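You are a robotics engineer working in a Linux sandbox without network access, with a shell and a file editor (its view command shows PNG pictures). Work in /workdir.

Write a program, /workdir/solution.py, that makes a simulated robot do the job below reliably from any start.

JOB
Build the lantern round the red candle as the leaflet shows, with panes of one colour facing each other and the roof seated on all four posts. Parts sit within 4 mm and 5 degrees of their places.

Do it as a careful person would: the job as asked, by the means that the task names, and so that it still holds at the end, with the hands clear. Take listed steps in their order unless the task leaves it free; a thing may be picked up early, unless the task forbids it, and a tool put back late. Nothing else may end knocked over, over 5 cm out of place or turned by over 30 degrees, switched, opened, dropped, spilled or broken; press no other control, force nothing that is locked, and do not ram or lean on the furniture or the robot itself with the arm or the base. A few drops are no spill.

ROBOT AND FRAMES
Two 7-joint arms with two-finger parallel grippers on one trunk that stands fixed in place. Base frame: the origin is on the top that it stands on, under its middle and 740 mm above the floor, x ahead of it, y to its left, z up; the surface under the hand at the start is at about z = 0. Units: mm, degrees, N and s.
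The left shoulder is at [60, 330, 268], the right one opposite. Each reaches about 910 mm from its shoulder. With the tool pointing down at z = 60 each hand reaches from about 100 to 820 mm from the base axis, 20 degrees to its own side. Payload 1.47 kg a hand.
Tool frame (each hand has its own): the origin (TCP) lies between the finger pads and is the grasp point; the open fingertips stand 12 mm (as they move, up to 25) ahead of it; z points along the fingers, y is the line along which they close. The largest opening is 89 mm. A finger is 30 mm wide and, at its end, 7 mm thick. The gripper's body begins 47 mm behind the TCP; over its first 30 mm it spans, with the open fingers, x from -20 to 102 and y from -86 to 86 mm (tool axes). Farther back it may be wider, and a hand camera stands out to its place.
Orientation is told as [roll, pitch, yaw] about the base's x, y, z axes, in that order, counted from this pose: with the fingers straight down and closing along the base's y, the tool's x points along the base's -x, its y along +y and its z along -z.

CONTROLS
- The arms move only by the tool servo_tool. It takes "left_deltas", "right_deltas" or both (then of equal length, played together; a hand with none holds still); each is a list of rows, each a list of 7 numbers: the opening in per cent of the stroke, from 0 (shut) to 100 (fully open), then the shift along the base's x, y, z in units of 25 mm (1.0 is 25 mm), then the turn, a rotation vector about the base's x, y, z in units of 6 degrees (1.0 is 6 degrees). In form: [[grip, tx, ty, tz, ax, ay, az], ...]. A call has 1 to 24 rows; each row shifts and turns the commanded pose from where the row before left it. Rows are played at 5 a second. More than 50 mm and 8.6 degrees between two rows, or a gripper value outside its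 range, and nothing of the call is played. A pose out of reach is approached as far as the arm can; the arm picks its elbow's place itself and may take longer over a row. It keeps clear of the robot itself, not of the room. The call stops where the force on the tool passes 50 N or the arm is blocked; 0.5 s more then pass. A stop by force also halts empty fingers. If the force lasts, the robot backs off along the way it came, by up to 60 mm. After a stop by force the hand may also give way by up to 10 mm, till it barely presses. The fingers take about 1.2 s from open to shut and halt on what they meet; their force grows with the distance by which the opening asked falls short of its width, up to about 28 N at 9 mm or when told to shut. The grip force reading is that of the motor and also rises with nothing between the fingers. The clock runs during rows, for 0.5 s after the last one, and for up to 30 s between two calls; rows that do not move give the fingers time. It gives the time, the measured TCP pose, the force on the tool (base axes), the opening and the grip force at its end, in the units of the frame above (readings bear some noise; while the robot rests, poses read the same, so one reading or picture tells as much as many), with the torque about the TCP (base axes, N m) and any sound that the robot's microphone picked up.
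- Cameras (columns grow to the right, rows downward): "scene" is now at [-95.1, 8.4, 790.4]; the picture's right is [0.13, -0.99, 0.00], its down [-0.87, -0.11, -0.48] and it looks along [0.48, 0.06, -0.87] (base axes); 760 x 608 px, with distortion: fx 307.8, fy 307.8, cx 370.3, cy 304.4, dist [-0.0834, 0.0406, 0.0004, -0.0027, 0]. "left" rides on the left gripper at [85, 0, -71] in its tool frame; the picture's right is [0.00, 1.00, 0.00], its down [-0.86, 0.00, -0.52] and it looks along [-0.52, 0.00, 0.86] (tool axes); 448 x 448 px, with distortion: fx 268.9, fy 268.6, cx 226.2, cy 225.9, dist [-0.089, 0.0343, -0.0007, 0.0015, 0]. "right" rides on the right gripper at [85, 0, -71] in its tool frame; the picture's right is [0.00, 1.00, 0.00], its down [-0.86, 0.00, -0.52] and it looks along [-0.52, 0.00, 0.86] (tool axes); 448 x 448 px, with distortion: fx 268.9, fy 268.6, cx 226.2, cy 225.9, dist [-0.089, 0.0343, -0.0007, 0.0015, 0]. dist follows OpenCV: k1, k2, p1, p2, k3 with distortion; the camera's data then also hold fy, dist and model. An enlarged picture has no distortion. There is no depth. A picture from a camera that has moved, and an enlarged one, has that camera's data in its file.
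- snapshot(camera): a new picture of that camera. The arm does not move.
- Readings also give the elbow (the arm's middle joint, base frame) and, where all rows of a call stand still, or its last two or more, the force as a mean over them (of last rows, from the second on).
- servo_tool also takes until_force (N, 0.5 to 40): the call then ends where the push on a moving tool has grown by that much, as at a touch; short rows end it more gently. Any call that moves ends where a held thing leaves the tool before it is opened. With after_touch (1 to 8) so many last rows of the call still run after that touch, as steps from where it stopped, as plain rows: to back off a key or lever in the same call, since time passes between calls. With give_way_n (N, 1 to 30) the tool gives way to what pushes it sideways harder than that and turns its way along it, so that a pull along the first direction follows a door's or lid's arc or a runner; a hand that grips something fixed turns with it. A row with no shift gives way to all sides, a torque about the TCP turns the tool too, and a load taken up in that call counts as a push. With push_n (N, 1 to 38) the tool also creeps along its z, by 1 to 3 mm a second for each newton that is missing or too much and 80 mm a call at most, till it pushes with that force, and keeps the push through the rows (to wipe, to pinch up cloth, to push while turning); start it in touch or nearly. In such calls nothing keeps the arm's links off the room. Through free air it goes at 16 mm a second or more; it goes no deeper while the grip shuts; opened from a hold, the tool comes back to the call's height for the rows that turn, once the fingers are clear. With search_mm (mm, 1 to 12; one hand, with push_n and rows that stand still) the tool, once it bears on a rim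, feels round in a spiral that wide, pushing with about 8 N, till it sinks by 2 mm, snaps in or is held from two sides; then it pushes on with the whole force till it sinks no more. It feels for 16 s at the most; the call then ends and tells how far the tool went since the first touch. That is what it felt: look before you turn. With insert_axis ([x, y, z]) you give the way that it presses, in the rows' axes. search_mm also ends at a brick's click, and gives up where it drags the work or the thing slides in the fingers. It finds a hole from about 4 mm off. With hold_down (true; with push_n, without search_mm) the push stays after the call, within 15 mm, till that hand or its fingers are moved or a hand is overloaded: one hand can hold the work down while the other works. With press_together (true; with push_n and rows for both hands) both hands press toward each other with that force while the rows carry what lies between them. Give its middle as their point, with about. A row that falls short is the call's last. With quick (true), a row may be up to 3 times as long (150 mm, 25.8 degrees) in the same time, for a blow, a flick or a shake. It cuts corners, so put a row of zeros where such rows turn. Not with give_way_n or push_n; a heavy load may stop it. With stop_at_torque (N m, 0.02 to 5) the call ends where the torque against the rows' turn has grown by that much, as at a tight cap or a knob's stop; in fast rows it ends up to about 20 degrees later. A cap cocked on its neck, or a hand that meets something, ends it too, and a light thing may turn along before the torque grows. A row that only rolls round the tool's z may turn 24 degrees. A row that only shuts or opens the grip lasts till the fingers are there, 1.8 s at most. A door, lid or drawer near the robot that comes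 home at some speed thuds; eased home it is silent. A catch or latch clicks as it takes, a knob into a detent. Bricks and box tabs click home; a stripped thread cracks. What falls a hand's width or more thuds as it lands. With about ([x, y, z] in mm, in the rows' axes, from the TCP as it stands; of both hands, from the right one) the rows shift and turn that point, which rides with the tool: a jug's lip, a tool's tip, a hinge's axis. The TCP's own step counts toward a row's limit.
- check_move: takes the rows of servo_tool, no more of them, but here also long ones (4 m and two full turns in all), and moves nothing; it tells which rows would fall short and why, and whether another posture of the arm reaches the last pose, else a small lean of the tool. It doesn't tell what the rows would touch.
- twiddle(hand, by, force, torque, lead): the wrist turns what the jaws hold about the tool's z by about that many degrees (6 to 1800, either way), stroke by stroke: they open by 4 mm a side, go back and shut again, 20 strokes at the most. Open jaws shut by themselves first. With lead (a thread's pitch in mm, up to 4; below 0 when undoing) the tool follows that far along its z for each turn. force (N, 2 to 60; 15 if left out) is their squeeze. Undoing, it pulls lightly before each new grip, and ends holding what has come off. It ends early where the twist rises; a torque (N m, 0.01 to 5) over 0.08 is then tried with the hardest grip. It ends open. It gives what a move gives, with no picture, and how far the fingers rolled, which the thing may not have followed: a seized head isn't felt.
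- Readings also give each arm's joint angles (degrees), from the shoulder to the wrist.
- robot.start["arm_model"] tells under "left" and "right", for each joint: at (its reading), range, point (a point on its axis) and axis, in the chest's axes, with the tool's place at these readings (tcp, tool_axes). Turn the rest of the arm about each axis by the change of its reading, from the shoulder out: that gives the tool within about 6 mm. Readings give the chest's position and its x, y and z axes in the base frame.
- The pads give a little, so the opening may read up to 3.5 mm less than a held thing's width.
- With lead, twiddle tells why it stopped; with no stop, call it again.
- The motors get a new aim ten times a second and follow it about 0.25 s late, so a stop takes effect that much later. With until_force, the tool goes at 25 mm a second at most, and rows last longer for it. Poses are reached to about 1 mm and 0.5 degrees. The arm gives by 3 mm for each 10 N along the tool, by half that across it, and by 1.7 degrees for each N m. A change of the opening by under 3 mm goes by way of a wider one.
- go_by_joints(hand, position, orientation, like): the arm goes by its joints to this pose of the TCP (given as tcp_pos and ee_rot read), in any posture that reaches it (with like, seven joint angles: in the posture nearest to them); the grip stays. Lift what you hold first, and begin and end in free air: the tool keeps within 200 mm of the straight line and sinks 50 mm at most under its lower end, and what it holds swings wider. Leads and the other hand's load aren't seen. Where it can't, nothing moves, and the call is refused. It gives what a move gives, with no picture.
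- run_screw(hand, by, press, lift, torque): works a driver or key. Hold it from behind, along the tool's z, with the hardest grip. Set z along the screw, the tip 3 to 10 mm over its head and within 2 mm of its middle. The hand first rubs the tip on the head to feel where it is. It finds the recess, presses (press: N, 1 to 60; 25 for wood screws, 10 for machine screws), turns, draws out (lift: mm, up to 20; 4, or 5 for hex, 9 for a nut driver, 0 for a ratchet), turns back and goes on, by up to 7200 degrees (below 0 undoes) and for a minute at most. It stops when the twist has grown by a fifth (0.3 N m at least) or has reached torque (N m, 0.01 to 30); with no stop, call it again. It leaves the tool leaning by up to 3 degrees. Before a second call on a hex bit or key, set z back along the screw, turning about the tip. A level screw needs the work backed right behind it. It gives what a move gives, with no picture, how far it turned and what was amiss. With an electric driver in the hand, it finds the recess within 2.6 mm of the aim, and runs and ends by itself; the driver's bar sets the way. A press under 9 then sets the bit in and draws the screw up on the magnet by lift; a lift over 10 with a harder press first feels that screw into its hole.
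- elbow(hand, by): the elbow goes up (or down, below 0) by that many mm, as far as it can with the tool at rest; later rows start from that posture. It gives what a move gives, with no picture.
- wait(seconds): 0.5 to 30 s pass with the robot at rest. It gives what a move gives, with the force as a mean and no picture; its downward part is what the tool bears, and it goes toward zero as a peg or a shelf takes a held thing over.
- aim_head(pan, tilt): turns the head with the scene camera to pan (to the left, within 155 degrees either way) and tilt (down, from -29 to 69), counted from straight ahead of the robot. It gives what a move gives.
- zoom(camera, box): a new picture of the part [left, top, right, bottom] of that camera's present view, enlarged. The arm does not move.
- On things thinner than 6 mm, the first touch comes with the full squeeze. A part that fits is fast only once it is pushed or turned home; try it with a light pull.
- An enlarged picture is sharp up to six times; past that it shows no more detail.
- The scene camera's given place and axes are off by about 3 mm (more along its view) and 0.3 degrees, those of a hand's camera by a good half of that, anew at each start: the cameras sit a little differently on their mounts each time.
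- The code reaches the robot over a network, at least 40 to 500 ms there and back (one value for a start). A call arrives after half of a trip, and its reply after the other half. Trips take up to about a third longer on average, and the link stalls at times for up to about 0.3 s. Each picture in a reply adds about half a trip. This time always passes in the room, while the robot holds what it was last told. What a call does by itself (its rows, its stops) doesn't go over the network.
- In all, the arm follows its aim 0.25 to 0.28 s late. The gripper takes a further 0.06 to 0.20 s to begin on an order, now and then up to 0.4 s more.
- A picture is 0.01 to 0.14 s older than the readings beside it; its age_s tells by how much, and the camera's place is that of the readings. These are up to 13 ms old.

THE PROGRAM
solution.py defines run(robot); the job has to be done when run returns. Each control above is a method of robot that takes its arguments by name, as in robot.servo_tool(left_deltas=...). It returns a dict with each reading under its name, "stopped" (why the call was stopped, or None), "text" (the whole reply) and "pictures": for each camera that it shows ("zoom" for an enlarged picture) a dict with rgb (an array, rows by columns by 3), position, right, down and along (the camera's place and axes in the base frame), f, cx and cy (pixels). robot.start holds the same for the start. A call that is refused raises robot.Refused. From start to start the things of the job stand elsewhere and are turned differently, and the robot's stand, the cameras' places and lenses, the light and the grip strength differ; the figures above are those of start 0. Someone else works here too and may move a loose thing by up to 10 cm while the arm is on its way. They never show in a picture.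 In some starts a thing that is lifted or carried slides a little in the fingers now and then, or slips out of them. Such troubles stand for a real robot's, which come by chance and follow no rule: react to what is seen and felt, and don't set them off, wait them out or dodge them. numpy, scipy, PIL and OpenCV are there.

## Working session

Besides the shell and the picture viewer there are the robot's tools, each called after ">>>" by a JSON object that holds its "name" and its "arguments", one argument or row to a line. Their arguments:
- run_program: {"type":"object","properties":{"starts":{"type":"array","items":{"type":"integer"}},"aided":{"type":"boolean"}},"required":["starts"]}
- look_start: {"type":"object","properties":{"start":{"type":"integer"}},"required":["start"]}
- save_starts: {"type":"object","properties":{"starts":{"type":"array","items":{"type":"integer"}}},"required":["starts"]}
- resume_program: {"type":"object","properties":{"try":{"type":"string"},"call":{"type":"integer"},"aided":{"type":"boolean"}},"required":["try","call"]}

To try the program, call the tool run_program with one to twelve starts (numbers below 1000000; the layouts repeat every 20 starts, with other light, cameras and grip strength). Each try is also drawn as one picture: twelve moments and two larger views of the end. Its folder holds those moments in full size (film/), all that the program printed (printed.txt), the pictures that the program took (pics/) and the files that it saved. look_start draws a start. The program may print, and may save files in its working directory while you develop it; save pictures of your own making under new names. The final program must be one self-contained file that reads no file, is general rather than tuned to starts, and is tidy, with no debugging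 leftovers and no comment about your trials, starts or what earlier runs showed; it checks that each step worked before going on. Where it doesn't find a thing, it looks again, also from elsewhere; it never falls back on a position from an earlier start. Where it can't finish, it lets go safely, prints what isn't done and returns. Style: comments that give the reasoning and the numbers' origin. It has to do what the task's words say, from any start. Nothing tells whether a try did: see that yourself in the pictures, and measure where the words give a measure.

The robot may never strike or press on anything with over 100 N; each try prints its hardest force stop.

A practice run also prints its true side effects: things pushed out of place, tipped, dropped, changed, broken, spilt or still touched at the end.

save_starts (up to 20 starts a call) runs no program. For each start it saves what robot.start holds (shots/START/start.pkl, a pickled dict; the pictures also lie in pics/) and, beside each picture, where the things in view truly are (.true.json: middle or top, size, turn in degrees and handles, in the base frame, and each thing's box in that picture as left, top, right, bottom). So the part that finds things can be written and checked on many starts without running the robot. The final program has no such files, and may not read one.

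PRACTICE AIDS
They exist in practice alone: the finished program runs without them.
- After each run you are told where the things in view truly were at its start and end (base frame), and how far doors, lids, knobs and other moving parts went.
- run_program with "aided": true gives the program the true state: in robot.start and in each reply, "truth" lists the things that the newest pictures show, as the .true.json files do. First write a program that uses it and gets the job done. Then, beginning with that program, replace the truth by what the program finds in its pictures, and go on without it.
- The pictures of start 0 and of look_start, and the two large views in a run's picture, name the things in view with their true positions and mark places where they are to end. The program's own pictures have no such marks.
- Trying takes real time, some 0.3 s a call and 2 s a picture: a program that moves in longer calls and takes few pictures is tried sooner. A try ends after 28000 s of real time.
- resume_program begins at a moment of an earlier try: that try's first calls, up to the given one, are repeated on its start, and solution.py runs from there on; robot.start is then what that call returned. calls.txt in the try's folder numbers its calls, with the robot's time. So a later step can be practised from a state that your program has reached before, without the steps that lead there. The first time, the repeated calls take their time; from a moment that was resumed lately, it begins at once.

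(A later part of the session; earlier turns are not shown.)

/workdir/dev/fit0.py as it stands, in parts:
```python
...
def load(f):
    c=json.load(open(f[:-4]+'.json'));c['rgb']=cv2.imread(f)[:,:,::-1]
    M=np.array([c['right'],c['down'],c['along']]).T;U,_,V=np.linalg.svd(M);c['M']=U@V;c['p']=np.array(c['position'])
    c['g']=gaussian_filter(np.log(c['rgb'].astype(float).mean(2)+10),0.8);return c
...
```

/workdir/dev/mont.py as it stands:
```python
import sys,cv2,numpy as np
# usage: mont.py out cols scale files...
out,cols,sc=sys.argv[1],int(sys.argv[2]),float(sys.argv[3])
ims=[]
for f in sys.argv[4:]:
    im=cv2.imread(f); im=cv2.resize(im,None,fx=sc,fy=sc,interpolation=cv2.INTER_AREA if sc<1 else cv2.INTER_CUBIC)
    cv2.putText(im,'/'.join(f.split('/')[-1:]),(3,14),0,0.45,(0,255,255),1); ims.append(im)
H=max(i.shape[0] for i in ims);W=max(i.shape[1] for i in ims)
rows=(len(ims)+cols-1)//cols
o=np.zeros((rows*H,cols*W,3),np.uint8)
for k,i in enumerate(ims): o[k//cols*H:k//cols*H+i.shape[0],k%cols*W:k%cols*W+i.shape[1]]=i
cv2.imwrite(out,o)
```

>>> {"name": "run_program", "arguments": {
  "starts": [2,8],
  "aided": true
}}

```text
start 2: the program ran to its end; ended at 31 s after 28 calls; force stops 0; side effects: ln roof is still touched; picture: runs/008_start2/film.png
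truly, at the start (base frame, mm): lantern foot middle [429.0, 8.0, 12.0], turned -84.0 degrees; pillar candle middle [250.0, -118.0, 40.0], turned 34.0 degrees; grooved post middle [346.0, 389.0, 83.0], turned 98.0 degrees; grooved post middle [354.0, 335.0, 83.0], turned -172.0 degrees; grooved post middle [362.0, 280.0, 83.0], turned 8.0 degrees; grooved post middle [370.0, 226.0, 83.0], turned -172.0 degrees; amber pane middle [451.0, -167.0, 68.0], turned 5.0 degrees; frosted pane middle [455.0, -211.0, 68.0], turned 5.0 degrees; amber pane middle [463.0, -298.0, 68.0], turned 5.0 degrees; frosted pane middle [458.0, -251.0, 68.0], turned 5.0 degrees; lantern roof middle [256.0, 90.0, 33.0], turned 70.0 degrees; post block middle [358.0, 308.0, 15.0], turned -82.0 degrees; pane block middle [457.0, -231.0, 15.0], turned -85.0 degrees; leaflet middle [637.0, 0.0, 133.0], turned -90.0 degrees; wooden lid middle [638.0, 420.0, 79.0], turned -96.0 degrees; candle middle [638.0, 420.0, 40.0], turned -96.0 degrees
truly, at the end (base frame, mm): lantern foot middle [429.0, 8.0, 12.0], turned -84.0 degrees; pillar candle middle [250.0, -118.0, 40.0], turned 34.0 degrees; grooved post middle [346.0, 389.0, 83.0], turned 98.0 degrees; grooved post middle [354.0, 335.0, 83.0], turned -172.0 degrees; grooved post middle [362.0, 280.0, 83.0], turned 8.0 degrees; grooved post middle [370.0, 226.0, 83.0], turned -172.0 degrees; amber pane middle [451.0, -167.0, 68.0], turned 5.0 degrees; frosted pane middle [455.0, -211.0, 68.0], turned 5.0 degrees; amber pane middle [463.0, -298.0, 68.0], turned 5.0 degrees; frosted pane middle [458.0, -251.0, 68.0], turned 5.0 degrees; lantern roof middle [269.0, 1.0, 415.0], turned 90.0 degrees; post block middle [358.0, 308.0, 15.0], turned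 -82.0 degrees; wooden lid middle [638.0, 420.0, 79.0], turned -96.0 degrees; candle middle [638.0, 420.0, 40.0], turned -96.0 degrees
grip 0 [257.4, 89.8, 66.4] 28.2 27.5 [-0.05, -0.27, 0.25]
14.6 76 28.2 28.1 -2.8 [ -2.   1. -34.] 70.0 0 []
15.8 90 28.2 27.7 -2.5 [ -2.1   0.4 -34.2] 70.0 0 []
16.9 110 28.2 28.0 -2.9 [ -2.1   1.4 -33.2] 70.0 0 []
18.2 140 28.2 27.6 -1.7 [ -1.5   1.  -33.8] 70.0 0 []
19.6 180 28.2 27.9 -2.7 [ -2.    1.  -33.7] 70.0 0 []
21.1 240 28.2 27.8 -1.8 [ -1.2   0.6 -33.7] 70.0 0 []
23.1 330 28.2 28.4 -2.8 [ -2.1   0.2 -33.5] 70.0 0 []
grip 0 [257.1, 88.0, 330.6] 28.2 27.7 [0.18, 0.1, -2.17]
[0.18, 0.1, -2.17]
r 30.9 [299.5   0.6 399.5] err [-0.5  0.6 -0.5] 28.2 [0.3, 0.3, -1.9] None

start 8: the program ran to its end; ended at 36 s after 28 calls; force stops 0; side effects: ln roof is still touched; picture: runs/008_start8/film.png
truly, at the start (base frame, mm): lantern foot middle [427.0, 41.0, 12.0], turned -96.0 degrees; pillar candle middle [375.0, -97.0, 40.0], turned -123.0 degrees; grooved post middle [472.0, 377.0, 83.0], turned 77.0 degrees; grooved post middle [460.0, 323.0, 83.0], turned 167.0 degrees; grooved post middle [447.0, 270.0, 83.0], turned -13.0 degrees; grooved post middle [435.0, 216.0, 83.0], turned 167.0 degrees; amber pane middle [436.0, -217.0, 68.0], turned 1.0 degrees; frosted pane middle [437.0, -261.0, 68.0], turned 1.0 degrees; amber pane middle [438.0, -349.0, 68.0], turned 1.0 degrees; frosted pane middle [438.0, -301.0, 68.0], turned 1.0 degrees; lantern roof middle [172.0, -175.0, 33.0], turned -133.0 degrees; post block middle [453.0, 297.0, 15.0], turned -103.0 degrees; pane block middle [437.0, -281.0, 15.0], turned -89.0 degrees; leaflet middle [637.0, 0.0, 133.0], turned -90.0 degrees; wooden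 lid middle [638.0, 420.0, 79.0], turned -96.0 degrees; candle middle [638.0, 420.0, 40.0], turned -96.0 degrees
truly, at the end (base frame, mm): lantern foot middle [427.0, 41.0, 12.0], turned -96.0 degrees; pillar candle middle [375.0, -97.0, 40.0], turned -123.0 degrees; grooved post middle [472.0, 377.0, 83.0], turned 77.0 degrees; grooved post middle [460.0, 323.0, 83.0], turned 167.0 degrees; grooved post middle [447.0, 270.0, 83.0], turned -13.0 degrees; grooved post middle [435.0, 216.0, 83.0], turned 167.0 degrees; amber pane middle [436.0, -217.0, 68.0], turned 1.0 degrees; frosted pane middle [437.0, -261.0, 68.0], turned 1.0 degrees; amber pane middle [438.0, -349.0, 68.0], turned 1.0 degrees; frosted pane middle [438.0, -301.0, 68.0], turned 1.0 degrees; lantern roof middle [272.0, 0.0, 414.0], turned -80.0 degrees; post block middle [453.0, 297.0, 15.0], turned -103.0 degrees; wooden lid middle [638.0, 420.0, 79.0], turned -96.0 degrees; candle middle [638.0, 420.0, 40.0], turned -96.0 degrees
grip 0 [171.5, -174.7, 65.5] 27.9 27.8 [-0.02, -0.3, 0.32]
15.7 76 27.9 28.3 -2.0 [  0.2   0.8 -32.4] -133.0 0 []
17.1 90 27.9 27.9 -2.5 [  0.8  -0.5 -33.3] -133.0 0 []
18.6 110 27.9 27.9 -2.2 [  0.7   0.5 -33.1] -133.0 0 []
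20.3 140 27.9 27.8 -2.1 [  0.9   0.2 -32.9] -133.0 0 []
22.0 180 27.9 27.6 -1.3 [  0.9   0.1 -32.9] -133.0 0 []
24.2 240 27.9 27.9 -2.4 [  0.3   0.  -32.7] -133.0 0 []
26.6 330 27.9 28.0 -2.4 [  0.7   0.5 -32.5] -133.0 0 []
grip 0 [170.3, -175.3, 328.4] 27.9 27.6 [0.23, 0.13, -2.08]
[0.23, 0.13, -2.08]
r 35.1 [301.9   0.3 400.6] err [1.9 0.3 0.6] 27.9 [-0.2, -0.2, -2.3] None
```

```bash
cd /workdir; python3 dev/mont.py dev/a.png 2 1 runs/008_start2/pics/*zoom.png runs/008_start8/pics/*zoom.png
```

```text
(no output)
```

View /workdir/dev/a.png

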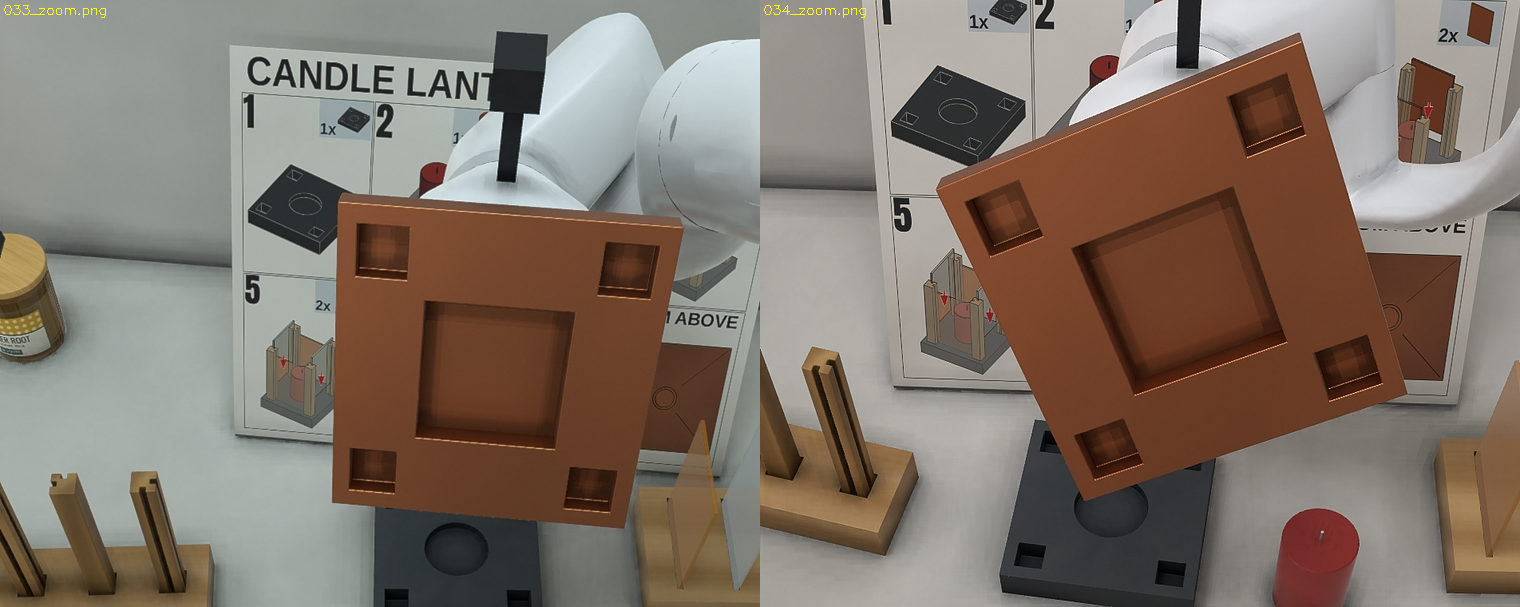

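```bash
cd /workdir; cat > dev/col.py <<'E'
import numpy as np,cv2,pickle,json
np.set_printoptions(precision=2,suppress=True,linewidth=170)
H=cv2.getPerspectiveTransform(np.float32([(936,189),(1299,41),(1406,394),(1084,500)]),np.float32([(-66,66),(66,66),(66,-66),(-66,-66)]))
print(cv2.perspectiveTransform(np.float32([[(1227,97),(1288,73),(1305,132),(1245,155),(1314,351),(1369,333),(1383,380),(1329,399)]]),H)[0].ravel())
def proj(c,P):
    M=np.array([c['right'],c['down'],c['along']]);q=(np.array(P,float)-c['position'])@M.T
    return cv2.projectPoints(q.reshape(-1,1,3),np.zeros(3),np.zeros(3),np.array([[c['f'],0,c['cx']],[0,c['fy'],c['cy']],[0,0,1]]),c['dist'])[0].reshape(-1,2)
for s in range(0,20):
    st=pickle.load(open(f'shots/{s}/start.pkl','rb'));c=st['pictures']['scene'];im=c['rgb'].astype(float)
    T={t['name']:t for t in json.load(open(f'shots/{s}/pics/000_scene.true.json'))['things']}
    g=np.array([[x,y,0] for x in range(100,500,15) for y in range(-400,400,15)]);u=proj(c,g).astype(int)
    px=im[u[:,1],u[:,0]];w=np.median(px[px.sum(1)>np.median(px.sum(1))*.9],0)
    def col(name,loc):
        if name not in T: return ' '*17
        t=T[name];a=np.radians(t['yaw']);R=np.array([[np.cos(a),-np.sin(a),0],[np.sin(a),np.cos(a),0],[0,0,1]])
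        u=proj(c,np.array(loc)@R.T+[*t['centre'][:2],0]).round().astype(int);v=np.median(im[u[:,1],u[:,0]],0)/w
        a,b=np.log(v[0]/v[1]),np.log(v[1]/v[2]);return '%3.0f %.2f %.2f |'%(np.degrees(np.arctan2(b,a)),np.hypot(a,b),v.mean())
    print('%2d f%3.0f'%(s,c['f']),w.astype(int),col('lantern foot',[[40,0,24],[0,40,24],[-40,0,24]]),col('pillar candle',[[10,0,70],[0,10,70],[-10,0,70]]),col('pillar candle',[[0,0,10],[0,0,15]]),col('lantern roof',[[40,0,25],[0,40,25],[-40,0,25],[0,-40,25]]),col('post block',[[0,-22,30],[50,-22,30],[-50,-22,30]]),col('pane block',[[0,-48,30],[45,-48,30],[-45,-48,30]]),col('amber pane',[[0,0,100],[10,0,110]]))
E
python3 dev/col.py
```

```text
[ 38.62  58.18  59.71  58.02  59.28  38.25  38.09  38.35  38.89 -37.48  59.71 -37.82  59.49 -57.51  38.45 -57.9 ]
 0 f308 [155 151 142] -115 0.10 0.40 |   2 1.06 0.47 |   6 0.98 0.34 |  41 0.71 0.45 |  56 0.41 0.70 |  54 0.37 0.64 |  42 0.30 0.70 |
 1 f338 [174 181 173] -132 0.12 0.40 |   0 0.88 0.50 |   2 0.84 0.41 |  40 0.72 0.44 |  55 0.43 0.64 |  58 0.44 0.57 |  45 0.30 0.69 |
 2 f314 [141 149 145] -129 0.12 0.38 |  -0 0.89 0.51 |   3 0.83 0.41 |  37 0.70 0.43 |  55 0.43 0.63 |  57 0.38 0.69 |  44 0.30 0.68 |
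 3 f425 [183 181 172] -137 0.07 0.39 |   1 0.88 0.53 |   2 0.87 0.48 |  40 0.69 0.44 |  57 0.48 0.58 |  58 0.44 0.58 |  44 0.26 0.66 |
 4 f383 [133 135 128] -132 0.10 0.39 |   1 0.87 0.50 |   1 0.81 0.51 |                    56 0.41 0.67 | -18 0.02 0.95 | -113 0.04 1.32 |
 5 f379 [149 149 142] -131 0.09 0.36 |   1 0.94 0.49 |   5 0.82 0.35 |  40 0.72 0.42 |  57 0.44 0.56 |  60 0.40 0.75 |  40 0.27 0.68 |
 6 f319 [150 149 143] -120 0.09 0.36 |  -0 0.82 0.53 |  -2 0.80 0.54 |  40 0.74 0.42 |  53 0.44 0.58 |  54 0.39 0.69 |  46 0.34 0.63 |
 7 f352 [149 146 141] -119 0.11 0.42 |   1 0.91 0.54 |   3 0.87 0.39 |  39 0.70 0.44 |  56 0.44 0.68 |  57 0.40 0.76 |  45 0.30 0.66 |
 8 f362 [151 149 145] -138 0.07 0.36 |   2 0.97 0.48 |   5 0.84 0.38 |  39 0.72 0.42 |  56 0.44 0.63 |  56 0.38 0.66 |  45 0.31 0.67 |
 9 f364 [147 141 132] -122 0.08 0.41 |  -1 0.69 0.67 |  -2 0.70 0.62 |  40 0.72 0.46 |  53 0.40 0.73 |  55 0.47 0.47 |  45 0.38 0.62 |
10 f333 [152 151 142] -140 0.10 0.40 |   3 1.02 0.48 |   6 0.87 0.33 |  40 0.71 0.45 |  56 0.44 0.66 |  57 0.36 0.79 |  44 0.31 0.67 |
11 f312 [158 156 148] -140 0.11 0.38 |  -1 0.81 0.57 |   0 0.78 0.49 |  39 0.69 0.43 |  54 0.43 0.62 |  55 0.38 0.64 |  41 0.26 0.68 |
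12 f416 [155 159 157] -142 0.10 0.38 |  -1 0.78 0.59 |   0 0.77 0.54 |  38 0.70 0.45 |  54 0.46 0.55 |  57 0.38 0.70 |  44 0.34 0.63 |
13 f352 [142 149 146] -117 0.10 0.38 |  -0 0.76 0.56 |  -3 0.76 0.59 |  39 0.69 0.44 |  55 0.44 0.61 |  56 0.42 0.67 |  45 0.30 0.66 |
14 f332 [147 152 151] -129 0.11 0.42 |   2 0.97 0.45 |   4 0.94 0.38 |  39 0.68 0.44 |  54 0.42 0.62 |  55 0.39 0.72 |  43 0.33 0.64 |
15 f341 [141 147 141] -129 0.09 0.42 |   2 1.04 0.48 |   3 0.87 0.35 |  38 0.69 0.42 |  55 0.40 0.74 |  56 0.37 0.63 |  43 0.27 0.68 |
16 f341 [151 154 148] -119 0.10 0.40 |  -2 0.73 0.59 |  -1 0.72 0.56 |  41 0.71 0.42 |  55 0.43 0.69 |  57 0.41 0.64 |  41 0.27 0.66 |
17 f316 [129 125 118] -108 0.10 0.40 |  -1 0.93 0.52 |   2 0.88 0.44 |  40 0.67 0.43 |  53 0.42 0.69 |  57 0.39 0.77 |  47 0.39 0.62 |
18 f363 [146 151 147] -117 0.09 0.38 |   1 1.04 0.47 |   2 0.96 0.34 |  40 0.72 0.44 |  53 0.42 0.68 |  56 0.41 0.66 |  39 0.24 0.70 |
19 f338 [149 152 143] -125 0.13 0.45 |  -5 0.62 0.73 |  -6 0.61 0.71 |  39 0.69 0.46 |  53 0.37 0.74 |  57 0.40 0.78 |  41 0.27 0.70 |
```

```bash
cd /workdir
mkdir -p src; cat > src/10_geometry.py <<'E'
import itertools
from collections import namedtuple

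import cv2
import numpy as np
from scipy import ndimage
from scipy.optimize import least_squares
from scipy.spatial.transform import Rotation

# ----------------------------------------------------------------------------------------------
# Poses are 4 x 4 matrices; lengths are in mm, angles in degrees.
# ----------------------------------------------------------------------------------------------

X, Y, Z = np.eye(3)


def pose(position=(0, 0, 0), yaw=0.0):
    c, s = np.cos(np.radians(yaw)), np.sin(np.radians(yaw))
    T = np.eye(4)
    T[:2, :2] = [[c, -s], [s, c]]
    T[:3, 3] = position
    return T


def step(d):
    """The pose for six numbers: a shift and a rotation vector."""
    T = pose(d[:3])
    T[:3, :3] = Rotation.from_rotvec(np.asarray(d[3:], float), degrees=True).as_matrix()
    return T


def unstep(T):
    return np.r_[T[:3, 3], Rotation.from_matrix(T[:3, :3]).as_rotvec(degrees=True)]


def turn(axis, angle):
    return step(np.r_[0, 0, 0, np.asarray(axis) * angle])


def inv(T):
    return np.linalg.inv(T)


def apply(T, points):
    return np.asarray(points, float) @ T[:3, :3].T + T[:3, 3]


def at(T):
    return T[:3, 3].copy()


def shifted(T, shift):
    return pose(shift) @ T


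def at_height(T, z):
    return shifted(T, Z * (z - T[2, 3]))


def norm(v):
    return np.linalg.norm(v, axis=-1)


def unit(v):
    return v / (norm(v)[..., None] + 1e-12)


def wrap(angle, period=360.0):
    return (angle + period / 2) % period - period / 2


def yaw_of(T):
    """The turn about the vertical that is left when the tilt is taken out."""
    return np.degrees(np.arctan2(T[1, 0] - T[0, 1], T[0, 0] + T[1, 1]))


def tilt_of(T):
    return np.degrees(np.arccos(np.clip(T[2, 2], -1, 1)))


def upright(T):
    return pose(at(T), yaw_of(T))


def apart(A, B):
    """The distance between two poses, seen from above."""
    return norm(at(A)[:2] - at(B)[:2])


CORNERS = np.array(list(itertools.product((-1, 1), repeat=3)), float)


class Box(namedtuple("Box", "frame half")):
    @staticmethod
    def between(low, high):
        low, high = np.array(low, float), np.array(high, float)
        return Box(pose((low + high) / 2), abs(high - low) / 2)

    def moved(self, T):
        return Box(T @ self.frame, self.half)

    def grown(self, margin):
        return Box(self.frame, self.half + margin)

    def corners(self):
        return apply(self.frame, CORNERS * self.half)

    def distance(self, points):
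        """From points to the box; below zero inside it."""
        over = abs(apply(inv(self.frame), points)) - self.half
        return norm(np.maximum(over, 0)) + np.minimum(over.max(-1), 0)

    def hides(self, eye, points):
        """Which points the box hides from the eye."""
        local = inv(self.frame)
        origin = apply(local, eye)
        ray = apply(local, points) - origin + 1e-9
        a, b = (-self.half - origin) / ray, (self.half - origin) / ray
        enter, leave = np.minimum(a, b).max(1), np.maximum(a, b).min(1)
        return (enter < leave) & (enter < 1) & (leave > 0)


E
cat > src/20_parts.py <<'E'
# ----------------------------------------------------------------------------------------------
# The kit. All sizes were measured on the parts in enlarged pictures.
# ----------------------------------------------------------------------------------------------

FOOT_TOP = 24.0
SOCKET = 48.0            # from the foot's middle to a socket's, along either side
SOCKET_DEPTH = 18.0
RECESS_DEPTH = 8.0
CANDLE_HEIGHT = 70.0
POST_LENGTH = 150.0
POST_TOP = FOOT_TOP - SOCKET_DEPTH + POST_LENGTH
GROOVE_FLOOR = 5.0       # from a post's axis; grooves are 4 mm wide and 4 mm deep
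PANE_WIDTH, PANE_HEIGHT = 85.0, 120.0
ROOF_HEIGHT = 65.0
ROOF_SOCKET_DEPTH = 8.0
RACK_TOP, RACK_FLOOR = 30.0, 8.0
POST_HOLES = (-82.5, -27.5, 27.5, 82.5)
PANE_SLOTS = (-63.0, -21.0, 21.0, 63.0)


def rectangle(a, b, middle=(0, 0)):
    return np.array([(a, -b), (a, b), (-a, b), (-a, -b)], float) + middle


def circle(radius):
    angle = np.radians(np.arange(0, 360, 7.5))
    return radius * np.c_[np.cos(angle), np.sin(angle)]


class Shape:
    """A part as a camera sees it: points on its edges, and the solids that fill its outline."""

    def __init__(self, paint, spacing, period=360):
        self.paint, self.spacing, self.period = paint, spacing, period
        self.samples = np.zeros((0, 14))   # point, tangent, both faces' normals, bevel, smooth
        self.solids = []                   # corner points of convex pieces
        self.boxes = []                    # the same pieces, roughly, for hiding and clearance
        self.load = []                     # room where other parts may stand on it

    def edge(self, p, q, a, b, bevel=0.0, smooth=False, spacing=None):
        """An edge from p to q between faces with normals a and b. A smooth one belongs to a
        curved face and shows only where it is the outline."""
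        p, q = np.array(p, float), np.array(q, float)
        count = max(1, round(norm(q - p) / (spacing or self.spacing)))
        rows = [np.r_[p + (q - p) * (i + 0.5) / count, unit(q - p), a, b, bevel, smooth]
                for i in range(count)]
        self.samples = np.vstack([self.samples, rows])
        return self

    def prism(self, outline, low, high, bevel=0.0, rim_spacing=None):
        for before, p, q in zip(np.roll(outline, 1, 0), outline, np.roll(outline, -1, 0)):
            side, last = (unit(np.cross([*d, 0], Z)) for d in (q - p, p - before))
            self.edge([*p, high], [*q, high], side, Z, bevel, spacing=rim_spacing)
            self.edge([*p, low], [*q, low], side, -Z, bevel, spacing=rim_spacing)
            smooth = side @ last > 0.9
            self.edge([*p, low], [*p, high], side, last, 0 if smooth else bevel, smooth)
        self.solids.append(np.array([[*p, z] for p in outline for z in (low, high)]))
        self.boxes.append(Box.between([*outline.min(0), low], [*outline.max(0), high]))
        return self

    def pocket(self, outline, z):
        """The rim of a hole in a top face."""
        for p, q in zip(outline, np.roll(outline, -1, 0)):
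            self.edge([*p, z], [*q, z], unit(np.cross(Z, [*(q - p), 0])), Z, spacing=3.5)
        return self

    def placed(self, T, margin=0.0):
        return [box.moved(T).grown(margin) for box in self.boxes]

    def corners(self, T):
        return apply(T, np.vstack(self.solids))


def make_foot():
    shape = Shape("dark", 4, period=90).prism(rectangle(66, 66), 0, FOOT_TOP)
    for middle in rectangle(SOCKET, SOCKET):
        shape.pocket(rectangle(9.5, 9.5, middle), FOOT_TOP)
    return shape.pocket(circle(26), FOOT_TOP)


def make_roof():
    shape = Shape("copper", 4, period=90).prism(rectangle(66, 66), -ROOF_HEIGHT, -53, bevel=0.8)
    shape.prism(circle(14), -24, -3)
    shape.solids.append(np.r_[np.c_[rectangle(62, 62), [-53] * 4],
                              np.c_[rectangle(17, 17), [-25] * 4]])
    shape.boxes.append(Box.between([-40, -40, -53], [40, 40, -38]))
    return shape


def make_rack(a, b, holes, height):
    shape = Shape("wood", 5, period=180).prism(rectangle(a, b), 0, RACK_TOP, bevel=1.0)
    shape.load = [Box.between([x - holes[1], -holes[2], RACK_TOP], [x + holes[1], holes[2], height])
                  for x in holes[0]]
    return shape


def make_groove():
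    """The edges that a groove in its +x face adds to a post."""
    shape = Shape(None, 0.6)
    shape.edge([GROOVE_FLOOR, -1.4, 0], [GROOVE_FLOOR, 1.4, 0], X, Z)
    for side in (-1, 1):
        shape.edge([5.6, 2 * side, 0], [8.0, 2 * side, 0], -side * Y, Z)
    return shape


# The foot and the racks have their origin under their middle. Parts that get carried have it in
# the middle of their top, where the fingers hold them. A post's grooves face its +x and +y; a
# pane's width runs along its x.
FOOT = make_foot()
POST_RACK = make_rack(110, 35, (POST_HOLES, 11, 11), RACK_FLOOR + POST_LENGTH)
PANE_RACK = make_rack(90, 55, (PANE_SLOTS, 5, 44), RACK_FLOOR + PANE_HEIGHT)
CANDLE = Shape("red", 4, period=1).prism(circle(25), -CANDLE_HEIGHT, 0, bevel=1.0)
POST = Shape("wood", 5, period=90).prism(rectangle(9, 9), -POST_LENGTH, 0, 0.6, rim_spacing=1.2)
PANE = Shape(None, 4, period=180).prism(rectangle(PANE_WIDTH / 2, 1.5), -PANE_HEIGHT, 0)
ROOF = make_roof()
GROOVE = make_groove()


E
cat > src/30_vision.py <<'E'
# ----------------------------------------------------------------------------------------------
# Seeing: colour finds a part roughly, its edges give the pose.
# ----------------------------------------------------------------------------------------------

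class View:
    """A picture with its camera. `mount` corrects the camera's stated pose, `white` is the
    table's colour in this camera, `blockers` are boxes known to stand in the way."""

    def __init__(self, picture, mount=np.eye(4), white=None, blockers=()):
        self.stated = pose(picture["position"])
        axes = np.array([picture["right"], picture["down"], picture["along"]], float).T
        self.stated[:3, :3] = Rotation.from_matrix(axes).as_matrix()
        self.frame = self.stated @ mount
        self.focal = np.array([picture["f"], picture.get("fy", picture["f"])], float)
        self.centre = np.array([picture["cx"], picture["cy"]], float)
        self.dist = np.array(picture.get("dist", np.zeros(5)), float)
        self.blockers = list(blockers)
        rgb = np.asarray(picture["rgb"], np.float32)
        self.size = np.array(rgb.shape[1::-1])
        self.rgb = cv2.GaussianBlur(rgb, (0, 0), 0.7)
        self.white = self.table_colour() if white is None else white
        self.masks = {}

    def project(self, points):
        q = apply(inv(self.frame), points)
        x, y = np.moveaxis(np.clip(q[..., :2] / np.maximum(q[..., 2:], 1.0), -3, 3), -1, 0)
        k1, k2, p1, p2, k3 = self.dist
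        r2 = x * x + y * y
        radial = 1 + r2 * (k1 + r2 * (k2 + r2 * k3))
        bent = np.stack([x * radial + 2 * p1 * x * y + p2 * (r2 + 2 * x * x),
                         y * radial + 2 * p2 * x * y + p1 * (r2 + 2 * y * y)], -1)
        return bent * self.focal + self.centre

    def point_at(self, pixel, z):
        """Where the line of sight through a pixel reaches the height z; None if it doesn't."""
        flat = ((np.asarray(pixel, float) - self.centre) / self.focal).reshape(1, 1, 2)
        ray = self.frame[:3, :3] @ [*cv2.undistortPoints(flat, np.eye(3), self.dist).ravel(), 1]
        if ray[2] > -0.2 or z > self.frame[2, 3]:
            return None
        return at(self.frame) + ray * (z - self.frame[2, 3]) / ray[2]

    def shows(self, points, blockers=(), border=3):
        pixels = self.project(points)
        seen = ((pixels > border) & (pixels < self.size - 1 - border)).all(1)
        for box in [*self.blockers, *blockers]:
            seen &= ~box.hides(at(self.frame), points)
        return seen

    def sample(self, image, pixels):
        pixels = pixels.astype(np.float32)
        return cv2.remap(image, pixels[..., 0], pixels[..., 1], cv2.INTER_LINEAR,
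                         borderMode=cv2.BORDER_REPLICATE)

    def table_colour(self):
        """The light grey table is most of what lies in front of the robot."""
        grid = np.mgrid[0:600:12, -500:500:12, 0:1].reshape(3, -1).T
        grid = grid[self.shows(grid)]
        colours = self.sample(self.rgb, self.project(grid)[None])[0] if len(grid) > 200 \
            else self.rgb[::4, ::4].reshape(-1, 3)
        grey = colours[np.ptp(colours, axis=1) < 0.25 * colours.max(1)]
        return np.median(grey[grey.sum(1) >= np.median(grey.sum(1))], 0)

    def tint(self, rgb):
        """Hue, saturation and brightness against the table. They come from the logarithms of
        red to green and green to blue, which shade and exposure leave alone."""
        r, g, b = np.moveaxis((rgb + 2) / self.white, -1, 0)
        warm, yellow = np.log(r / g), np.log(g / b)
        return np.degrees(np.arctan2(yellow, warm)), np.hypot(warm, yellow), (r + g + b) / 3

    def mask(self, paint):
        """Where a paint shows. Measured hue and saturation: candle 0 and 0.6 to 1, roof 39 and
        0.7, wood 55 and 0.4, amber pane 44 and 0.3; the foot is 0.4 times as bright as the table."""
        if not self.masks:
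            hue, strength, light = self.tint(self.rgb)
            self.masks = {
                "red": (abs(hue) < 18) & (strength > 0.4),
                "copper": (abs(hue - 37) < 11) & (strength > 0.5),
                "wood": (abs(hue - 59) < 13) & (strength > 0.22),
                "amber": (abs(hue - 47) < 17) & (strength > 0.15) & (strength < 0.5),
                "dark": (light < 0.6) & ((strength < 0.15) | (abs(wrap(hue + 125)) < 60)),
            }
        return self.masks[paint].astype(np.float32)


def outline(view, solids, origin, size):
    """Convex solids drawn into a window of the picture."""
    image = np.zeros(size[::-1], np.uint8)
    for corners in solids:
        pixels = np.round((view.project(corners) - origin) * 8).astype(np.int32)
        cv2.fillConvexPoly(image, cv2.convexHull(pixels), 1, shift=3)
    return image


def overlap(view, mask, shape, T, slack):
    """Slides the part's outline over a mask by up to `slack` mm. Gives the best score (the share
    of paint inside less that in a band around it, 1 at best) and the pose there."""
    middle = shape.corners(T).mean(0)
    scale = view.focal[0] / max(apply(inv(view.frame), middle)[2], 50)
    band, play = max(2, round(9 * scale)), round(slack * scale)
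    pixels = view.project(shape.corners(T))
    origin = np.floor(pixels.min(0)).astype(int) - band - 1
    size = np.ceil(pixels.max(0)).astype(int) + band + 2 - origin
    if size.max() > view.size.max():
        return 0.0, T
    inside = outline(view, [apply(T, s) for s in shape.solids], origin, size)
    load = outline(view, [box.moved(T).corners() for box in shape.load], origin, size)
    ring = cv2.dilate(inside, np.ones((2 * band + 1,) * 2, np.uint8)) * (1 - inside) * (1 - load)
    inside = inside * (1 - 0.7 * load)
    template = np.float32(inside / max(inside.sum(), 1) - ring / max(ring.sum(), 1))
    window = cv2.warpAffine(mask, np.float32(np.c_[np.eye(2), play - origin]),
                            tuple(int(n) for n in size + 2 * play))
    _, score, _, best = cv2.minMaxLoc(cv2.matchTemplate(window, template, cv2.TM_CCORR))
    moved = view.point_at(view.project(middle) + best - play, middle[2])
    return (0.0, T) if moved is None else (score, shifted(T, moved - middle))


def spot(view, shape, rest, paint=None, least=0.35):
    """Rough poses where the paint has the outline of the part, the likeliest first. `rest` is
    its pose when it lies at the origin with no turn."""
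    mask = view.mask(paint or shape.paint)
    corners = shape.corners(rest)
    middle, extent = corners.mean(0), np.ptp(corners, axis=0)
    period = shape.period if tilt_of(rest) < 1 else 180
    count, _, stats, centres = cv2.connectedComponentsWithStats(
        cv2.morphologyEx(mask.astype(np.uint8), cv2.MORPH_CLOSE, np.ones((3, 3), np.uint8)))
    found = []
    for area, centre in zip(stats[1:, cv2.CC_STAT_AREA], centres[1:]):
        seed = view.point_at(centre, middle[2])
        if seed is None or not (-250 < seed[0] < 800 and abs(seed[1]) < 750):
            continue
        share = area * (norm(seed - at(view.frame)) / view.focal[0]) ** 2 / extent[:2].prod()
        if not 0.1 < share < 12:
            continue
        slack = extent.max() * (0.5 if share < 2.5 else 1.2)
        score, T = max((overlap(view, mask, shape, pose(seed, yaw) @ shifted(rest, -middle), slack)
                        for yaw in np.arange(0, period, 9)), key=lambda r: r[0])
        for change in (6, 3, 1.5):
            pivot = pose(shape.corners(T).mean(0))
            score, T = max((overlap(view, mask, shape, pivot @ pose(yaw=a) @ inv(pivot) @ T, 12)
                            for a in (0, -change, change)), key=lambda r: r[0])
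        if score > least:
            found.append((score, T))
    found.sort(key=lambda r: -r[0])
    return [T for i, (_, T) in enumerate(found) if all(apart(T, U) > 15 for _, U in found[:i])]


class Edges:
    """The edges that a part at a pose should show in a view, and the picture across each."""

    STEP = 0.5           # pixels between samples across an edge
    FAINT = 0.02         # contrast per pixel that counts half; the grain is a fifth of it

    def __init__(self, shape, T, view, blockers, spread):
        point, tangent, a, b = np.split(shape.samples[:, :12], 4, axis=1)
        bevel, smooth = shape.samples[:, 12:13], shape.samples[:, 13] > 0
        sight = unit(apply(inv(T), at(view.frame)) - point)
        faces = np.c_[(sight * a).sum(1), (sight * b).sum(1)]
        rim = faces.min(1) <= 0
        out = unit(np.cross(tangent, sight))
        out *= np.where((out * (a + b)).sum(1) < 0, -1, 1)[:, None]
        # A rounded edge shows its outline a little inside the sharp one.
        point = point + bevel * (np.where(rim[:, None], out, unit(a + b)) - a - b)
        keep = (faces.max(1) > 0) & (rim | ~smooth) & view.shows(apply(T, point), blockers)
        if len(shape.boxes) > 1:
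            for box in shape.placed(T, -4.5):
                keep &= ~box.hides(at(view.frame), apply(T, point))
        self.count = keep.sum()
        if not self.count:
            return
        point, tangent, out, rim = point[keep], tangent[keep], out[keep], rim[keep]
        self.pixel = view.project(apply(T, point))
        along = unit(view.project(apply(T, point + 0.1 * tangent)) - self.pixel)
        outward = view.project(apply(T, point + out)) - self.pixel
        self.normal = np.c_[-along[:, 1], along[:, 0]]
        self.normal *= np.where((outward * self.normal).sum(1) < 0, -1, 1)[:, None]
        self.scale = norm(outward)
        # How far each edge moves across itself for a step in each of the six pose numbers.
        self.slope = np.stack([((view.project(apply(T @ step(d), point)) - self.pixel)
                                * self.normal).sum(1) * 20 for d in np.eye(6) / 20], 1)
        reach = int(np.clip(2.5 * norm(self.slope * spread).max() + 5, 0, 110))
        self.offsets = np.arange(-reach, reach + 0.1, self.STEP)
        line = self.pixel[:, None] + self.normal[:, None] * self.offsets[None, :, None]
        colour = np.mean([view.sample(view.rgb, line + along[:, None] * d) for d in (-1, 0, 1)], 0)
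        change = norm(ndimage.gaussian_filter1d(colour, 1.2, axis=1, order=1)) / self.STEP / 1.73
        before, after = np.roll(change, 1, 1), np.roll(change, -1, 1)
        self.where = self.offsets + self.STEP * np.clip(
            (after - before) / (2 * (2 * change - before - after) + 1e-9), -0.5, 0.5)
        contrast = change / (colour.mean(2) + 20)
        self.weight = contrast ** 2 / (contrast ** 2 + self.FAINT ** 2)
        self.weight *= (change > before) & (change >= after)
        # The weak echo that sharpening leaves beside a strong edge is no edge.
        self.weight *= change > 0.3 * ndimage.maximum_filter1d(change, 17, axis=1)
        self.weight *= ((line > 0) & (line < view.size - 1)).all(2)
        if shape.paint:
            painted = view.sample(view.mask(shape.paint), line)
            inner = np.maximum(np.roll(painted, 4, 1), np.roll(painted, 7, 1))
            outer = np.roll(painted, -6, 1)
            self.weight *= (0.15 + 0.85 * inner) * np.where(rim[:, None], 1 - 0.35 * outer,
                                                            0.3 + 0.35 * outer)

    def scores(self, steps, width):
        """How well the edges agree with the picture for many small changes of the pose."""
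        cells = 2 * round(width / self.STEP / 2) + 1
        field = ndimage.maximum_filter1d(self.weight, cells, axis=1, mode="constant")
        field = ndimage.uniform_filter1d(field, cells, axis=1, mode="constant")
        index = np.round((steps @ self.slope.T - self.offsets[0]) / self.STEP).astype(int)
        return field[np.arange(self.count), index.clip(0, len(self.offsets) - 1)].sum(1)

    def nearest(self, width):
        """For each point: how far off its edge in the picture is, and how clear."""
        best = (self.weight * np.exp(-0.5 * (self.offsets / width) ** 2)).argmax(1)
        rows = np.arange(self.count)
        return self.where[rows, best], self.weight[rows, best]


# support: the share of the expected edge points that were found; cov: of the six pose numbers.
Fit = namedtuple("Fit", "pose support count cov")


def fit(shape, guess, views, spread, blockers=()):
    """The pose near `guess` at which the part's edges lie on those in the pictures. `spread` says
    how far each of the six pose numbers (in the part's own axes) may be off; 0 holds it fixed."""
    spread = np.maximum(np.array(spread, float), 1e-4)

    def measure(T, reach):
        return [e for e in (Edges(shape, T, v, blockers, reach) for v in views) if e.count]

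    # Parallel edges make many false matches, so the whole range is sampled first, and then ever
    # closer round the best samples.
    edges = measure(guess, spread)
    if not edges:
        return Fit(guess, 0.0, 0, np.diag(spread ** 2))
    random = np.random.default_rng(0)
    best = np.zeros((1, 6))
    for share in (1, 0.4, 0.2, 0.1, 0.05):
        steps = best[random.integers(len(best), size=2000)]
        steps = np.r_[best, steps + random.normal(size=steps.shape) * spread * share]
        score = sum(e.scores(steps, max(1.5, 0.3 * share * np.median(norm(e.slope * spread))))
                    for e in edges) - ((steps / spread) ** 2).sum(1) / 4
        best = steps[np.argsort(-score)[:30]]
    T = guess @ step(best[0])
    for width in (3, 2, 1.2, 1.2):
        edges = measure(T, 0 * spread)
        if not edges:
            return Fit(guess, 0.0, 0, np.diag(spread ** 2))
        off, clear = np.concatenate([e.nearest(width) for e in edges], 1)
        slope = np.vstack([e.slope for e in edges])
        slack = 0.7 + 0.12 * np.concatenate([e.scale for e in edges])
        change, drift = np.zeros(6), unstep(inv(guess) @ T)
        for _ in range(5):
            rest = (off - slope @ change) / slack
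            # Neighbouring points share their errors, so each counts for less than it might.
            weight = 2 * clear / slack ** 2 / (1 + (rest * 1.8 / width) ** 2) ** 2
            cov = inv(slope.T @ (slope * weight[:, None]) + np.diag(spread ** -2))
            change = cov @ (slope.T @ (weight * off) - drift / spread ** 2)
        T = T @ step(change)
    return Fit(T, np.mean((abs(rest) < 1) & (clear > 0.25)), len(rest), cov)


def groove_turn(post, views, blockers=()):
    """The post's pose, turned so that its grooves face +x and +y; None if the notches in its top
    aren't plain to see."""
    marks = np.zeros(4)
    for side in range(4):
        found = [Edges(GROOVE, post @ pose(yaw=90 * side), v, blockers, np.zeros(6)) for v in views]
        clear = [clear * (abs(off) < 1 + 0.4 * e.scale)
                 for e in found if e.count for off, clear in [e.nearest(1 + 0.4 * e.scale.mean())]]
        marks[side] = np.concatenate(clear).mean() if clear else 0
    pairs = marks + np.roll(marks, -1)
    second, first = np.argsort(pairs)[-2:]
    return post @ pose(yaw=90 * first) if pairs[first] - pairs[second] > 0.2 else None


E
cat > dev/lib.py <<'E'
import glob,json,pickle,cv2,numpy as np,sys
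np.set_printoptions(precision=2,suppress=True,linewidth=170)
src=''.join(open(f).read() for f in sorted(glob.glob('/workdir/src/[1-9]*.py')))
open('/workdir/dev/_all.py','w').write(src)
sys.path.insert(0,'/workdir/dev')
from _all import *
import _all as S
def pic(f):
    c=json.load(open(f[:-4]+'.json'));c['rgb']=cv2.imread(f)[:,:,::-1].copy();return c
def draw(view,shape,T,blockers=(),im=None,k=2):
    if im is None: im=cv2.resize(view.rgb.clip(0,255).astype(np.uint8)[:,:,::-1],None,fx=k,fy=k,interpolation=cv2.INTER_CUBIC)
    e=Edges(shape,T,view,blockers,np.zeros(6))
    if e.count:
        off,cl=e.nearest(1.2)
        for p,o,c,s in zip(e.pixel,off,cl,e.scale):
            cv2.circle(im,tuple(int(round(x)) for x in ((p+.5)*k-.5)),1,(0,255,0) if abs(o)<.7+.12*s and c>.25 else (255,0,255),-1)
    return im
E
cat > dev/t_spot.py <<'E'
from lib import *
import time
for s in range(20):
    st=pickle.load(open(f'shots/{s}/start.pkl','rb'));v=View(st['pictures']['scene'])
    T={t['name']:t for t in json.load(open(f'shots/{s}/pics/000_scene.true.json'))['things']}
    out='%2d '%s;t0=time.time()
    for n,sh,z in(('lantern foot',FOOT,0),('pillar candle',CANDLE,70),('lantern roof',ROOF,65),('post block',POST_RACK,0),('pane block',PANE_RACK,0)):
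        c=spot(v,sh,pose([0,0,z]))
        if n not in T: out+=' (hid %d)'%len(c);continue
        t=T[n];d=[norm(at(x)[:2]-t['centre'][:2]) for x in c]
        if not d or min(d)>30: out+=' MISS(%d)'%len(c);continue
        i=int(np.argmin(d));f=fit(sh,c[i],[v],[3,3,0,0,0,3])
        oth=[round(fit(sh,x,[v],[3,3,0,0,0,3]).support,2) for j,x in enumerate(c) if j!=i]
        out+=' | #%d %2.0f %2.0f s%.2f %s'%(i,d[i],wrap(yaw_of(c[i])-t['yaw'],sh.period),f.support,'/'.join('%.2f'%o for o in oth))
    print(out,'%.1fs'%(time.time()-t0))
E
python3 dev/t_spot.py
```

```text
 0  | #0  5 -0 s0.86 0.22 | #0 11  0 s0.95  | #0  7 -5 s0.69 0.27/0.13 | #0 10 -2 s0.82 0.59/0.31 | #0  8 -1 s0.86 0.55/0.20 2.5s
 1  | #0  5 -0 s0.86 0.26/0.13/0.10/0.15 | #0  6  0 s0.94  | #0  2 -0 s0.81 0.11/0.17 | #0  7 -0 s0.79 0.55/0.28 | #0  1 -0 s0.80 0.52/0.22 2.8s
 2  | #0  2 -2 s0.90 0.19/0.25/0.10 | #0  9 -0 s0.93  | #0  9  2 s0.68 0.31/0.09 | #0  5 -0 s0.84 0.56/0.29 | #0  7 -0 s0.83 0.57/0.33 2.5s
 3  | #0  7  0 s0.90 0.31/0.33/0.15/0.08 | #0  2  0 s0.95  | #0  1  3 s0.50 0.27/0.22 | #0  5  0 s0.93 0.57/0.18 | #0  5 -0 s0.87 0.58 2.7s
 4  | #0  3  0 s0.92 0.12/0.15 | #0  2  0 s0.80  (hid 1) | #0  5 -1 s0.66 0.20/0.45 MISS(3) 2.2s
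 5  | #0  3  0 s0.99 0.17/0.11/0.10 | #0  5  0 s0.95  | #0  6  4 s0.61 0.10 | #0  6  0 s0.88 0.58/0.24 | #0  5 -2 s0.86 0.54/0.17 2.3s
 6  | #0  3  2 s0.85 0.25/0.14 | #0  2  0 s0.93  | #0  5  1 s0.59 0.28/0.21 | #0  4  0 s0.93 0.57/0.29 | #0  6  0 s0.71 0.60/0.27 2.2s
 7  | #0  2  1 s0.87 0.18 | #0  2  0 s0.95  | #0  4 -3 s0.62 0.25/0.13 | #0  1 -0 s0.94 0.23/0.59 | #0  1  0 s0.88 0.61/0.23 2.1s
 8  | #0  8  0 s0.95 0.05/0.13 | #0 10  0 s0.93  | #0  9 -2 s0.68 0.14/0.17 | #0 10 -0 s0.85 0.57 | #0 11  0 s0.87 0.55 1.8s
 9  | #0 13  0 s0.87 0.16/0.17/0.24/0.12 | #0 15 -0 s0.93  | #0 13  3 s0.65 0.22 | #0 14  0 s0.86 0.57/0.21 | #0 16 -1 s0.72 0.56/0.18 2.6s
10  | #0  5  0 s0.95 0.24/0.28 | #0 12  0 s0.94  | #0  5 -4 s0.74 0.22 | #0 13 -1 s0.78 0.58/0.30 | #0 10 -2 s0.89 0.58/0.26 1.8s
11  | #0  2 -0 s0.85 0.18 | #0  6  0 s0.95  | #0  2  6 s0.63 0.26/0.19 | #0  8  1 s0.82 0.52/0.28 | #0  4 -2 s0.79 0.56/0.25 2.0s
12  | #0  6  0 s0.99 0.13/0.14/0.25/0.09 | #0  8 -0 s0.95  | #0  5  5 s0.72 0.25/0.17 | #0 10 -0 s0.78 0.56/0.24 | #0  5  0 s0.80 0.56/0.18 2.8s
13  | #0  3  1 s0.85 0.12/0.13/0.09/0.14 | #0  1  0 s0.85  | #0  3 -1 s0.65 0.07/0.11 | #0  3 -0 s0.85 0.56/0.24 | #0  2  0 s0.85 0.56/0.24 3.4s
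14  MISS(4) | #0  2 -0 s0.95  | #0  7  0 s0.69 0.12 | #0  1  0 s0.94 0.25/0.58 | #0  3 -1 s0.86 0.60/0.24 1.9s
15  | #0  5  0 s0.99 0.07/0.22/0.14 | #0 11  0 s0.94  | #0  8 -2 s0.71 0.27/0.28 | #0 10  0 s0.86 0.57/0.27 | #0  9  0 s0.85 0.59/0.21 2.5s
16  | #0  4  2 s0.94 0.19 | #0  7 -0 s0.96  | #0  6 -3 s0.74 0.12/0.25 | #0  7 -2 s0.85 0.56/0.28 | #0  3  0 s0.84 0.56/0.30 2.1s
17  | #0  3  0 s0.94 0.11 | #0  4  0 s0.94  | #0  5  3 s0.60 0.09 | #0  5  0 s0.90 0.55/0.28 | #0  1 -0 s0.82 0.60/0.17 2.0s
18  | #0  4  0 s0.90 0.19/0.10/0.32/0.15/0.14 | #0  6  0 s0.94  | #0  3  2 s0.80 0.23 | #0  7  0 s0.92 0.55/0.27 | #0  3  0 s0.78 0.57/0.23 2.7s
19  | #0  2  0 s0.95 0.17/0.21/0.02/0.13/0.15 | #0  7  0 s0.82  | #0  2 -2 s0.59 0.21/0.09 | #0  4 -2 s0.85 0.22/0.55 | #0  3  0 s0.86 0.54/0.19 3.3s
```

```bash
cd /workdir; cat > dev/t1.py <<'E'
from lib import *
import time
ims=[]
def go(f,shape,T,spread,white,bl=()):
    v=View(pic(f),white=white);t0=time.time();r=fit(shape,T,[v],spread,bl);print(f[-12:],unstep(inv(T)@r.pose),round(r.support,2),r.count,np.sqrt(np.diag(r.cov)),round(time.time()-t0,2));im=draw(v,shape,r.pose,bl);ims.append(cv2.resize(im,(672,672*im.shape[0]//im.shape[1]),interpolation=cv2.INTER_AREA));return r,v
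w=View(pic('runs/007_start2/pics/010_right.png')).white
go('runs/007_start2/pics/012_zoom.png',ROOF,pose([256,90,65],70),[3,3,0,0,0,3],w)
go('runs/003_start0/pics/011_zoom.png',ROOF,pose([182,-219,65],86),[5,5,0,0,0,3],View(pic('runs/003_start0/pics/002_scene.png')).white)
go('runs/007_start2/pics/050_zoom.png',PANE_RACK,pose([457,-231,0],-85),[3,3,0,0,0,3],w)
w=View(pic('runs/004_start0/pics/061_left.png')).white
for n in ('062','067','074','078'):
    r,v=go(f'runs/004_start0/pics/{n}_zoom.png',POST,pose([333,336,158],150),[3,3,0,0,0,3],w)
    g=groove_turn(r.pose,[v]);print(None if g is None else yaw_of(g))
ims=ims[:4]
o=np.zeros((1344,1344,3),np.uint8)
for k,i in enumerate(ims): o[k//2*672:k//2*672+i.shape[0],k%2*672:k%2*672+672]=i
cv2.imwrite('dev/a.png',o)
E
python3 dev/t1.py
```

```text
012_zoom.png [ 0.04 -1.9   0.   -0.    0.   -0.05] 0.51 251 [0.06 0.05 0.   0.   0.   0.06] 0.17
011_zoom.png [-1.43 -9.12 -0.    0.   -0.   -0.29] 0.5 288 [0.04 0.03 0.   0.   0.   0.04] 0.73
050_zoom.png [-0.07  1.5  -0.    0.   -0.    0.2 ] 0.63 134 [0.08 0.05 0.   0.   0.   0.06] 0.05
062_zoom.png [-0.83 -0.44 -0.   -0.   -0.   -0.26] 0.74 80 [0.04 0.05 0.   0.   0.   0.34] 0.05
149.7368446430591
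067_zoom.png [-0.63 -0.63 -0.   -0.   -0.   -0.01] 0.79 76 [0.03 0.06 0.   0.   0.   0.28] 0.04
149.99192808307714
074_zoom.png [-0.62 -0.42 -0.    0.   -0.    0.16] 0.78 80 [0.05 0.03 0.   0.   0.   0.24] 0.06
150.16173616929214
078_zoom.png [-0.46 -0.49 -0.    0.   -0.    0.28] 0.71 76 [0.06 0.03 0.   0.   0.   0.25] 0.05
150.27896724479507
```

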